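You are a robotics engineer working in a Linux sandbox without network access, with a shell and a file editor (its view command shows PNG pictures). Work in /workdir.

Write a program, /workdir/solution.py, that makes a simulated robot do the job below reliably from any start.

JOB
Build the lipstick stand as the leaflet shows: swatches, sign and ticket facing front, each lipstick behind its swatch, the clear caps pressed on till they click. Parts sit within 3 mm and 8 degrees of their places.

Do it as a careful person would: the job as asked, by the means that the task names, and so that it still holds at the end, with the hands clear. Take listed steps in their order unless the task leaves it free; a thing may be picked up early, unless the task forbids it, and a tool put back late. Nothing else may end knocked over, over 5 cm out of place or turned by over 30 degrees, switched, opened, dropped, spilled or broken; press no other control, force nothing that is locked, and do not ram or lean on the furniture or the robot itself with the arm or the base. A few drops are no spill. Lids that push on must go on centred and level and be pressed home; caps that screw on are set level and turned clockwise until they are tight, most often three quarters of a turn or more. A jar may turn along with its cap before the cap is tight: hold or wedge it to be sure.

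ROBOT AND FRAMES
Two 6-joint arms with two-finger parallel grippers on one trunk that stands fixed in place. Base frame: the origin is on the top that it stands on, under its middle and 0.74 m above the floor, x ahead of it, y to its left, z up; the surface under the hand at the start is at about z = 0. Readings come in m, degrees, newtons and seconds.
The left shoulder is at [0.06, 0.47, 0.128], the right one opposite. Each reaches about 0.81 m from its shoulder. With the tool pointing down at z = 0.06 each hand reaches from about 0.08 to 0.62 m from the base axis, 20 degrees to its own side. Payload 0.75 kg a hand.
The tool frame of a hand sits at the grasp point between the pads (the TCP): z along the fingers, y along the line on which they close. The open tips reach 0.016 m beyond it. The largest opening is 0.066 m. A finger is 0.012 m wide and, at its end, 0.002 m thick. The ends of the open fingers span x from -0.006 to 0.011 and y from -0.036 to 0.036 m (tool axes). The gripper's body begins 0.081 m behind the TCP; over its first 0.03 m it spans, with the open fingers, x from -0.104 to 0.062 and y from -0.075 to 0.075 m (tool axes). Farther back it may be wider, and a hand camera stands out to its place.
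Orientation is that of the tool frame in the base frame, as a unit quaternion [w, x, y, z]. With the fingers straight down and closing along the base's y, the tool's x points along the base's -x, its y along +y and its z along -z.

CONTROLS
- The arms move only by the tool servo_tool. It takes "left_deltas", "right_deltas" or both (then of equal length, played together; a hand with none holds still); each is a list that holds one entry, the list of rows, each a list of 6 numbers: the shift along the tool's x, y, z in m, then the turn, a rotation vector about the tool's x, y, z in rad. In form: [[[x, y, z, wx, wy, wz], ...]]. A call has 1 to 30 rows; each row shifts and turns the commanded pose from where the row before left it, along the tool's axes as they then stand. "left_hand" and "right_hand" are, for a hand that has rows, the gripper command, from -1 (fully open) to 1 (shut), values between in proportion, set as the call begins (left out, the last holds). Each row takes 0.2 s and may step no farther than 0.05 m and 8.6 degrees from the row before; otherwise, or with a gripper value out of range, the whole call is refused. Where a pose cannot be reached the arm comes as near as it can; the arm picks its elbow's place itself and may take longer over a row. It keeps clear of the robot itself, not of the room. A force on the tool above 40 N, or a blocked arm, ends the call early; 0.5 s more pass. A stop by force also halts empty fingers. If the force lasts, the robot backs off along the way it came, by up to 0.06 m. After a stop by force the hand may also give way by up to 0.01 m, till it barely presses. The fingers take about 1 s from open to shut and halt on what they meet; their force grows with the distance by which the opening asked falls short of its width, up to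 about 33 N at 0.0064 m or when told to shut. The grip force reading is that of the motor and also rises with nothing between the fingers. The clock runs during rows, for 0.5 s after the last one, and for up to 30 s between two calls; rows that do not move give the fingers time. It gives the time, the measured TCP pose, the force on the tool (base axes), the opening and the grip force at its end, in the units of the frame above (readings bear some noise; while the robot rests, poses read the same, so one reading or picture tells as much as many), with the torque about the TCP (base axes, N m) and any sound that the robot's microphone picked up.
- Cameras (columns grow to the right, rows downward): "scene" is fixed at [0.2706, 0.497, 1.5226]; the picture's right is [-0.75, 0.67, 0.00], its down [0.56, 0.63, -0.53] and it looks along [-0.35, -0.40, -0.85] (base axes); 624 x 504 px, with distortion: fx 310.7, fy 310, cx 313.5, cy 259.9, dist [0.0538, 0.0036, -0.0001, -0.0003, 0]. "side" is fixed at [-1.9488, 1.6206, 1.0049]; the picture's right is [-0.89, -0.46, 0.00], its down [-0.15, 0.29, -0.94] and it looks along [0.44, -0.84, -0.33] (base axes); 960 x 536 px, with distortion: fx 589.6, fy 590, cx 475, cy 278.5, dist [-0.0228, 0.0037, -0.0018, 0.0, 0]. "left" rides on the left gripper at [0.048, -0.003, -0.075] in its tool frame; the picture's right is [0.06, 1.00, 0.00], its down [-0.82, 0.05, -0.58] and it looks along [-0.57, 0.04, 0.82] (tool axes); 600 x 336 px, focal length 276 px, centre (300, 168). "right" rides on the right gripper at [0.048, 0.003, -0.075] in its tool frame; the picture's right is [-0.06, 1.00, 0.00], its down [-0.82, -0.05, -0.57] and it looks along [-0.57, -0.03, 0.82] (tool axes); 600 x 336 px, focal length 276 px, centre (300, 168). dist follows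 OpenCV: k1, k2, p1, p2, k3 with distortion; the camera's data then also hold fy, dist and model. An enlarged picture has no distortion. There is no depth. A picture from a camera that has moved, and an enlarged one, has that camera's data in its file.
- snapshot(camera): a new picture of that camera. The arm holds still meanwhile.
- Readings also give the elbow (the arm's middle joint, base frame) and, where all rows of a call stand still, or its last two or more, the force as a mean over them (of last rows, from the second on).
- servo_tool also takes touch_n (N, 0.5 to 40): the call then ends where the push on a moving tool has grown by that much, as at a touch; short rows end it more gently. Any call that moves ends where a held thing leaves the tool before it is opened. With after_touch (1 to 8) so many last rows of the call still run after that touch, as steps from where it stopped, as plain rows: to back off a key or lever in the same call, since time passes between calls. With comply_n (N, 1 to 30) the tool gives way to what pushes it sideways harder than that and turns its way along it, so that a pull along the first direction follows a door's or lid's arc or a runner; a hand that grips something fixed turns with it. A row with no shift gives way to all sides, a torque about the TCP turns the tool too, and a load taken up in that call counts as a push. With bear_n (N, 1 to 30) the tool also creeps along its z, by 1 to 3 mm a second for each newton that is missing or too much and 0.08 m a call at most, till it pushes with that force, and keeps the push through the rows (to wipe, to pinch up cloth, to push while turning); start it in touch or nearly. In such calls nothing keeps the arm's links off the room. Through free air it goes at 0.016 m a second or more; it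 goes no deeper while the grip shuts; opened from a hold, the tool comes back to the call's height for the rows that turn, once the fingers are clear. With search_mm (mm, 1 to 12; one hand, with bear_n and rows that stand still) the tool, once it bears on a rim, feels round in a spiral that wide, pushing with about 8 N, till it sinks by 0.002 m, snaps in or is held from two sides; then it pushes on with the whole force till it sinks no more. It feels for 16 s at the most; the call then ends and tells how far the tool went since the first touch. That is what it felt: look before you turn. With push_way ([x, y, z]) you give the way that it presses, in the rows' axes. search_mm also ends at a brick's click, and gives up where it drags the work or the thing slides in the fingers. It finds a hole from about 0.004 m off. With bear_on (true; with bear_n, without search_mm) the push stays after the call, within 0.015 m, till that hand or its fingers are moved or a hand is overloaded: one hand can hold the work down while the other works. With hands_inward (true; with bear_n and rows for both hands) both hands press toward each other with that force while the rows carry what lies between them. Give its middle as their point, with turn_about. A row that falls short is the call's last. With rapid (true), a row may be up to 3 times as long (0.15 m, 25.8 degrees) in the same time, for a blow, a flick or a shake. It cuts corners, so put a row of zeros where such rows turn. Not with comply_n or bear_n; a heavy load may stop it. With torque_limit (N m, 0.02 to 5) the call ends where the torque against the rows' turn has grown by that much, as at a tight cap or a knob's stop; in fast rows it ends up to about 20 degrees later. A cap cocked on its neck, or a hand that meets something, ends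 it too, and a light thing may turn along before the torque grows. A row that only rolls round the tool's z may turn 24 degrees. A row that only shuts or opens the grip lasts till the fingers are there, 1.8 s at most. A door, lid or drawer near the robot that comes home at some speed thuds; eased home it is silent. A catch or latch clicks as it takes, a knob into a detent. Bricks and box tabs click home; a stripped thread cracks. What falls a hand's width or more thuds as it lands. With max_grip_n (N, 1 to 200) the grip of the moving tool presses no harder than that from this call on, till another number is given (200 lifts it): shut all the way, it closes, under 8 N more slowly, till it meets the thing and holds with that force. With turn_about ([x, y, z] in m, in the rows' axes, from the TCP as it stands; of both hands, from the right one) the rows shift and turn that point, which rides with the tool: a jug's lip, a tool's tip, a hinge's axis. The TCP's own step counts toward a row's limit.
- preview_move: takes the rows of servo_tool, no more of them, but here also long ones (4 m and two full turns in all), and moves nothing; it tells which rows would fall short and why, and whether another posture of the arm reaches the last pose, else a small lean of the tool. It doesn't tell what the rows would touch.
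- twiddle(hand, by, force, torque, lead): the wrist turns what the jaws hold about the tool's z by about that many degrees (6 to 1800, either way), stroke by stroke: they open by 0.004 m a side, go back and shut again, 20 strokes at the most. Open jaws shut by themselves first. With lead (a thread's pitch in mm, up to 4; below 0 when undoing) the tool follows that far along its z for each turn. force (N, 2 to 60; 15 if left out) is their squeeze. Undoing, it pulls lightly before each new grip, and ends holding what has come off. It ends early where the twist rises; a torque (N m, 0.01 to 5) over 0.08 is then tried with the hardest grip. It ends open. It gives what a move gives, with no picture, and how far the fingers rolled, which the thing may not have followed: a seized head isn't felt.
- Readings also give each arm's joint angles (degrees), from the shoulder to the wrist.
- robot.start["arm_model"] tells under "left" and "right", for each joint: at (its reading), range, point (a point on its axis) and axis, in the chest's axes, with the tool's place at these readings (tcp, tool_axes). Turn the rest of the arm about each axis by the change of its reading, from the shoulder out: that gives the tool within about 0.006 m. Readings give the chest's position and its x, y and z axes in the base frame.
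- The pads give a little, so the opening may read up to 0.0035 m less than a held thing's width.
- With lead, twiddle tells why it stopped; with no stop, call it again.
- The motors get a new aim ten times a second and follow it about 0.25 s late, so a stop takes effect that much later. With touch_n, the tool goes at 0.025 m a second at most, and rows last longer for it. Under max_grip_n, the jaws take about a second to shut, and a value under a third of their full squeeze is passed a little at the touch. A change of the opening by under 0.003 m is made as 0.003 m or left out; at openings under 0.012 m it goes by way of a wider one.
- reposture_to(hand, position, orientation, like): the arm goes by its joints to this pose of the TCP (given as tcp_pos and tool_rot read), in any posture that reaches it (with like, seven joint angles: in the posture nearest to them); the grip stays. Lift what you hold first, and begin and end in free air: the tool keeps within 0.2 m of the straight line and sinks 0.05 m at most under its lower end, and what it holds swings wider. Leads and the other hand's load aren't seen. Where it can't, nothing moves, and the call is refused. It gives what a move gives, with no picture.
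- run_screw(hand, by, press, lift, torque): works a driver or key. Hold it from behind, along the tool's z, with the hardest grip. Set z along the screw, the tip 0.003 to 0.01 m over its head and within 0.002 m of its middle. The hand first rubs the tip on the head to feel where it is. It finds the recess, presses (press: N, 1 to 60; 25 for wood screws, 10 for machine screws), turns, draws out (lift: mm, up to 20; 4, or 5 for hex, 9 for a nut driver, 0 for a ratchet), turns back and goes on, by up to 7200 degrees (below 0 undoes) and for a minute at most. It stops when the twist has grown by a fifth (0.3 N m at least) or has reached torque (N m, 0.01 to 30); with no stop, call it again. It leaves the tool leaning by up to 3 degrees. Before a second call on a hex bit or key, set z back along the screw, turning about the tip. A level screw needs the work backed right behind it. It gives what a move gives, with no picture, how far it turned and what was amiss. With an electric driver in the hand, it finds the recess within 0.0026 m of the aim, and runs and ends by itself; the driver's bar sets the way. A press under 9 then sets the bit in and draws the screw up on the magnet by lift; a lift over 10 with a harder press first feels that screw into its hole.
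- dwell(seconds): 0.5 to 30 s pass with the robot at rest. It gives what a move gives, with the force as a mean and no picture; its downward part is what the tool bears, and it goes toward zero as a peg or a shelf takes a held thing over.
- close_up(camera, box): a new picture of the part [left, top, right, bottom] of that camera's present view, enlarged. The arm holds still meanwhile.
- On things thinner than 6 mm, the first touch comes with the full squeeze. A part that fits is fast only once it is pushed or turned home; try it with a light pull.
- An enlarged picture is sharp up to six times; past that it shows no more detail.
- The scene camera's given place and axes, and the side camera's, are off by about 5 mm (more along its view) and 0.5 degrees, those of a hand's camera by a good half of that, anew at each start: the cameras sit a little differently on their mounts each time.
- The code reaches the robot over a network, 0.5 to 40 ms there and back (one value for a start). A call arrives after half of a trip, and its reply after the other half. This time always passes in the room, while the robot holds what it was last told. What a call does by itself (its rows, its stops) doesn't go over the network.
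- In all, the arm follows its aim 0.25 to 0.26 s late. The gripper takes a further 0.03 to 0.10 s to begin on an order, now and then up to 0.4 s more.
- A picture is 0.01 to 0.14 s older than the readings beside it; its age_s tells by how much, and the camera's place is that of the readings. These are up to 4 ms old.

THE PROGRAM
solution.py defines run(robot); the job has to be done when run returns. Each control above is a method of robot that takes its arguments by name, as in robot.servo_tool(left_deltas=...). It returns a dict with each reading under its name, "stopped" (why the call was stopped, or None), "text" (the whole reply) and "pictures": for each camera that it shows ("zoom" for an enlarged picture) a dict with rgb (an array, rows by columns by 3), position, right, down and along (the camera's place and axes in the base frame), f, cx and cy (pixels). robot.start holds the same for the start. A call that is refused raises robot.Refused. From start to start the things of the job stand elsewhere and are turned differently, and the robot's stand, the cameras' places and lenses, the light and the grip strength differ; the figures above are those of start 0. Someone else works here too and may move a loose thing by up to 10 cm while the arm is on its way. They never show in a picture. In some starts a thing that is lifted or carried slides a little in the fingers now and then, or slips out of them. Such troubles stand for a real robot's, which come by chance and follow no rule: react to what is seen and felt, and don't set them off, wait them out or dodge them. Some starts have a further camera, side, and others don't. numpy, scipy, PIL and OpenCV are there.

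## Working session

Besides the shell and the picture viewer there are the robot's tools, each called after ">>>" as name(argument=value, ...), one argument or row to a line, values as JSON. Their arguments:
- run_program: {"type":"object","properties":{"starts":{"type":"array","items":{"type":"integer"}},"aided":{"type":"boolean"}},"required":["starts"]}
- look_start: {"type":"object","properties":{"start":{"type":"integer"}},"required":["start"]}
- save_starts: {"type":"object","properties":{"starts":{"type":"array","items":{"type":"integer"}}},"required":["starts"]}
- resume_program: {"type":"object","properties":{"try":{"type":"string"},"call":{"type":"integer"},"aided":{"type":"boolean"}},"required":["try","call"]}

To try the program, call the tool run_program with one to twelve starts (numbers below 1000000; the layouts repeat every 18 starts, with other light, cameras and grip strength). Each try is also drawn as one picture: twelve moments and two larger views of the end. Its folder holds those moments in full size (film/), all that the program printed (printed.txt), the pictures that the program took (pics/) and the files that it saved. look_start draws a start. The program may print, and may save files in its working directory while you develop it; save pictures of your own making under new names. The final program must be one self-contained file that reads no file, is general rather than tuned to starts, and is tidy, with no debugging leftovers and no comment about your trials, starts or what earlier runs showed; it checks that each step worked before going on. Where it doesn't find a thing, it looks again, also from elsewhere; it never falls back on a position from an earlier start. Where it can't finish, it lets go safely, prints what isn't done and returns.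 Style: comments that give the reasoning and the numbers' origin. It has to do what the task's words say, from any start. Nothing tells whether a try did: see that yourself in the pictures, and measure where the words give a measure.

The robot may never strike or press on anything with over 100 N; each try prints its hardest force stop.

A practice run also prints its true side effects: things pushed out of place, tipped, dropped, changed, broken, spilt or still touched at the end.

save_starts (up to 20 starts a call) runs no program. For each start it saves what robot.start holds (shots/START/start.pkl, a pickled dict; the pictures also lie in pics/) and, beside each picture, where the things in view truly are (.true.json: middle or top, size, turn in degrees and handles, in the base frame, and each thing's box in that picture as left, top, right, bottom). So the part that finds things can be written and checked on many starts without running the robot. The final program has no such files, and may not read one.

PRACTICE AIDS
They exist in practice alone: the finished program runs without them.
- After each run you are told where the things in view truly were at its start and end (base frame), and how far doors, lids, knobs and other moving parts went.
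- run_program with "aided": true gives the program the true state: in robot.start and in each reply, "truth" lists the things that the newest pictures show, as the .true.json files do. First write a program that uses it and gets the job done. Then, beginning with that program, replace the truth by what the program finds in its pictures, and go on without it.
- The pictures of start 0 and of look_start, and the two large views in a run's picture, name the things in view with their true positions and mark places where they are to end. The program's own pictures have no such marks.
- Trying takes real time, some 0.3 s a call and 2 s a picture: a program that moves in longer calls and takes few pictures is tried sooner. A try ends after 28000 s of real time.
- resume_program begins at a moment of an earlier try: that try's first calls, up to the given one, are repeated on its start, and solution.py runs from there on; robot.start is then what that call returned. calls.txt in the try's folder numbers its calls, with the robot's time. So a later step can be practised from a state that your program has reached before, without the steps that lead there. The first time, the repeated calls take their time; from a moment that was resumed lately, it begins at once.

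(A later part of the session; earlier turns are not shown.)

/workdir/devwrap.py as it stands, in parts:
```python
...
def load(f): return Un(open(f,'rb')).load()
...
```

```bash
cd /workdir && sed -n 298,352p solution.py; python - <<'EOF'
import json,glob
f=sorted(glob.glob('shots/0/pics/*.true.json'))[0]; j=json.load(open(f))
j=j if isinstance(j,list) else j.get('things',j)
for t in (j if isinstance(j,list) else [j])[:5]: print(str(t)[:330])
EOF
```

```text
        straight = self.edges[(self.edges[:, KIND] != HOLE) & (self.edges[:, RADIUS] == 0), POINT]
        return np.vstack([self.corners, straight[::len(straight) // 70 + 1]])


# A part's frame has x to the right, y to the back and z up as the stand is seen from the front.
PLINTH_TOP, PANEL_X, PANEL_Y, TICKET_Y, CUP_X, CUP_Y = 22, 85, 25, -66, 75, -58
LOW_STEP, HIGH_STEP, NOTCH = (0, -34, 16), (0, 8, 56), (0, 41.5, 80)  # where parts rest on a panel
HOLE_PITCH, HOLE_FLOOR, COLLAR = 46.7, 4, 31.7  # in a bar, and the height of a lipstick's case
TICKET_DEPTH, CUP_DEPTH, RACK_TOP = 10, 8, 18


def plinth_shape():
    s = Shape().block(220, 170, 2, PLINTH_TOP, DARK, trim=6)
    for side in (-1, 1):
        s.slot(side * PANEL_X, PANEL_Y, PLINTH_TOP, 6.9, 81)
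        s.ring((side * CUP_X, CUP_Y, PLINTH_TOP), 18.5, kind=HOLE, wall=-1)
    s.slot(0, TICKET_Y, PLINTH_TOP, 71, 4)
    return s


def panel_shape():
    """The origin is on the shoulder, over the middle of the tenon."""
    s = Shape()
    s.prism([(-55, 0), (-40, 0), (-40, -14), (40, -14), (40, 0), (55, 0), (55, 110), (43.7, 110), (43.7, 90),
             (39.5, 90), (39.5, 110), (29, 110), (29, 56), (16, 56), (16, 70.5), (0, 70.5), (0, 56), (-13, 56),
             (-13, 16), (-26, 16), (-26, 30.5), (-42, 30.5), (-42, 16), (-55, 16)], 0, -3, 3)
    for ys, zs in (((-40, 40), (-14, 16)), ((-55, 55), (0, 16)), ((-42, -26), (0, 30.5)), ((-13, 55), (0, 56)),
                   ((0, 16), (0, 70.5)), ((29, 55), (0, 110))):
        s.box((-3, 3), ys, zs)
    return s


def bar_shape():
    s = Shape().block(200, 38, 0, 16, trim=4)
    for x in (-HOLE_PITCH, 0, HOLE_PITCH):
        s.ring((x, 0, 15.7), 11.3, kind=HOLE, wall=-1)
        s.imprint((x - 17, x + 17), -19, (2, 14))
    for side in (-1, 1):
        s.slot(side * PANEL_X, 0, 15.6, 7.7, 17.8)
    return s


def sign_shape():
    """Its two slits straddle the panels' posts."""
    s = Shape().box((-100, 100), (-1.5, 1.5), (0, 85))
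    slit = [(side * PANEL_X + dx, z) for side in (1, -1) for dx, z in ((3.75, 0), (3.75, 10), (-3.75, 10), (-3.75, 0))]
    outline = [(-100, 82), (-97, 85), (97, 85), (100, 82), (100, 0), *slit, (-100, 0)]
    s.prism([(z, x) for x, z in outline], 1, -1.5, 1.5)
    s.imprint((-96, 96), -1.5, (29, 82.5))
    return s


def lipstick_shape():
    s = Shape().cylinder(10, 0, COLLAR).cylinder(8, COLLAR, 48).cylinder(6, 48, 68)
    for radius, low, high in ((10, 0, COLLAR), (8, COLLAR + 2, 48), (6, 50, 59)):
{'name': 'lipstick stand plinth', 'centre': [0.27, 0.021, 0.011], 'size': [0.22, 0.17, 0.022], 'yaw': -85.0, 'tilt': 0, 'foot_top_z': [0.0, 0.022], 'box': [199, 0, 458, 120]}
{'name': 'stepped side panel', 'centre': [0.291, 0.26, 0.066], 'size': [0.006, 0.11, 0.124], 'yaw': -90.0, 'tilt': 0, 'foot_top_z': [0.004, 0.128], 'box': [518, 28, 600, 192]}
{'name': 'stepped side panel', 'centre': [0.291, 0.2, 0.066], 'size': [0.006, 0.11, 0.124], 'yaw': -90.0, 'tilt': 0, 'foot_top_z': [0.004, 0.128], 'box': [466, 17, 566, 179]}
{'name': 'pale swatch bar', 'centre': [0.289, -0.251, 0.008], 'size': [0.2, 0.038, 0.016], 'yaw': -79.0, 'tilt': 0, 'foot_top_z': [0.0, 0.016], 'box': [0, 0, 140, 24]}
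{'name': 'dark swatch bar', 'centre': [0.406, -0.226, 0.008], 'size': [0.2, 0.038, 0.016], 'yaw': -92.0, 'tilt': 0, 'foot_top_z': [0.0, 0.016], 'box': [0, 92, 178, 143]}
```

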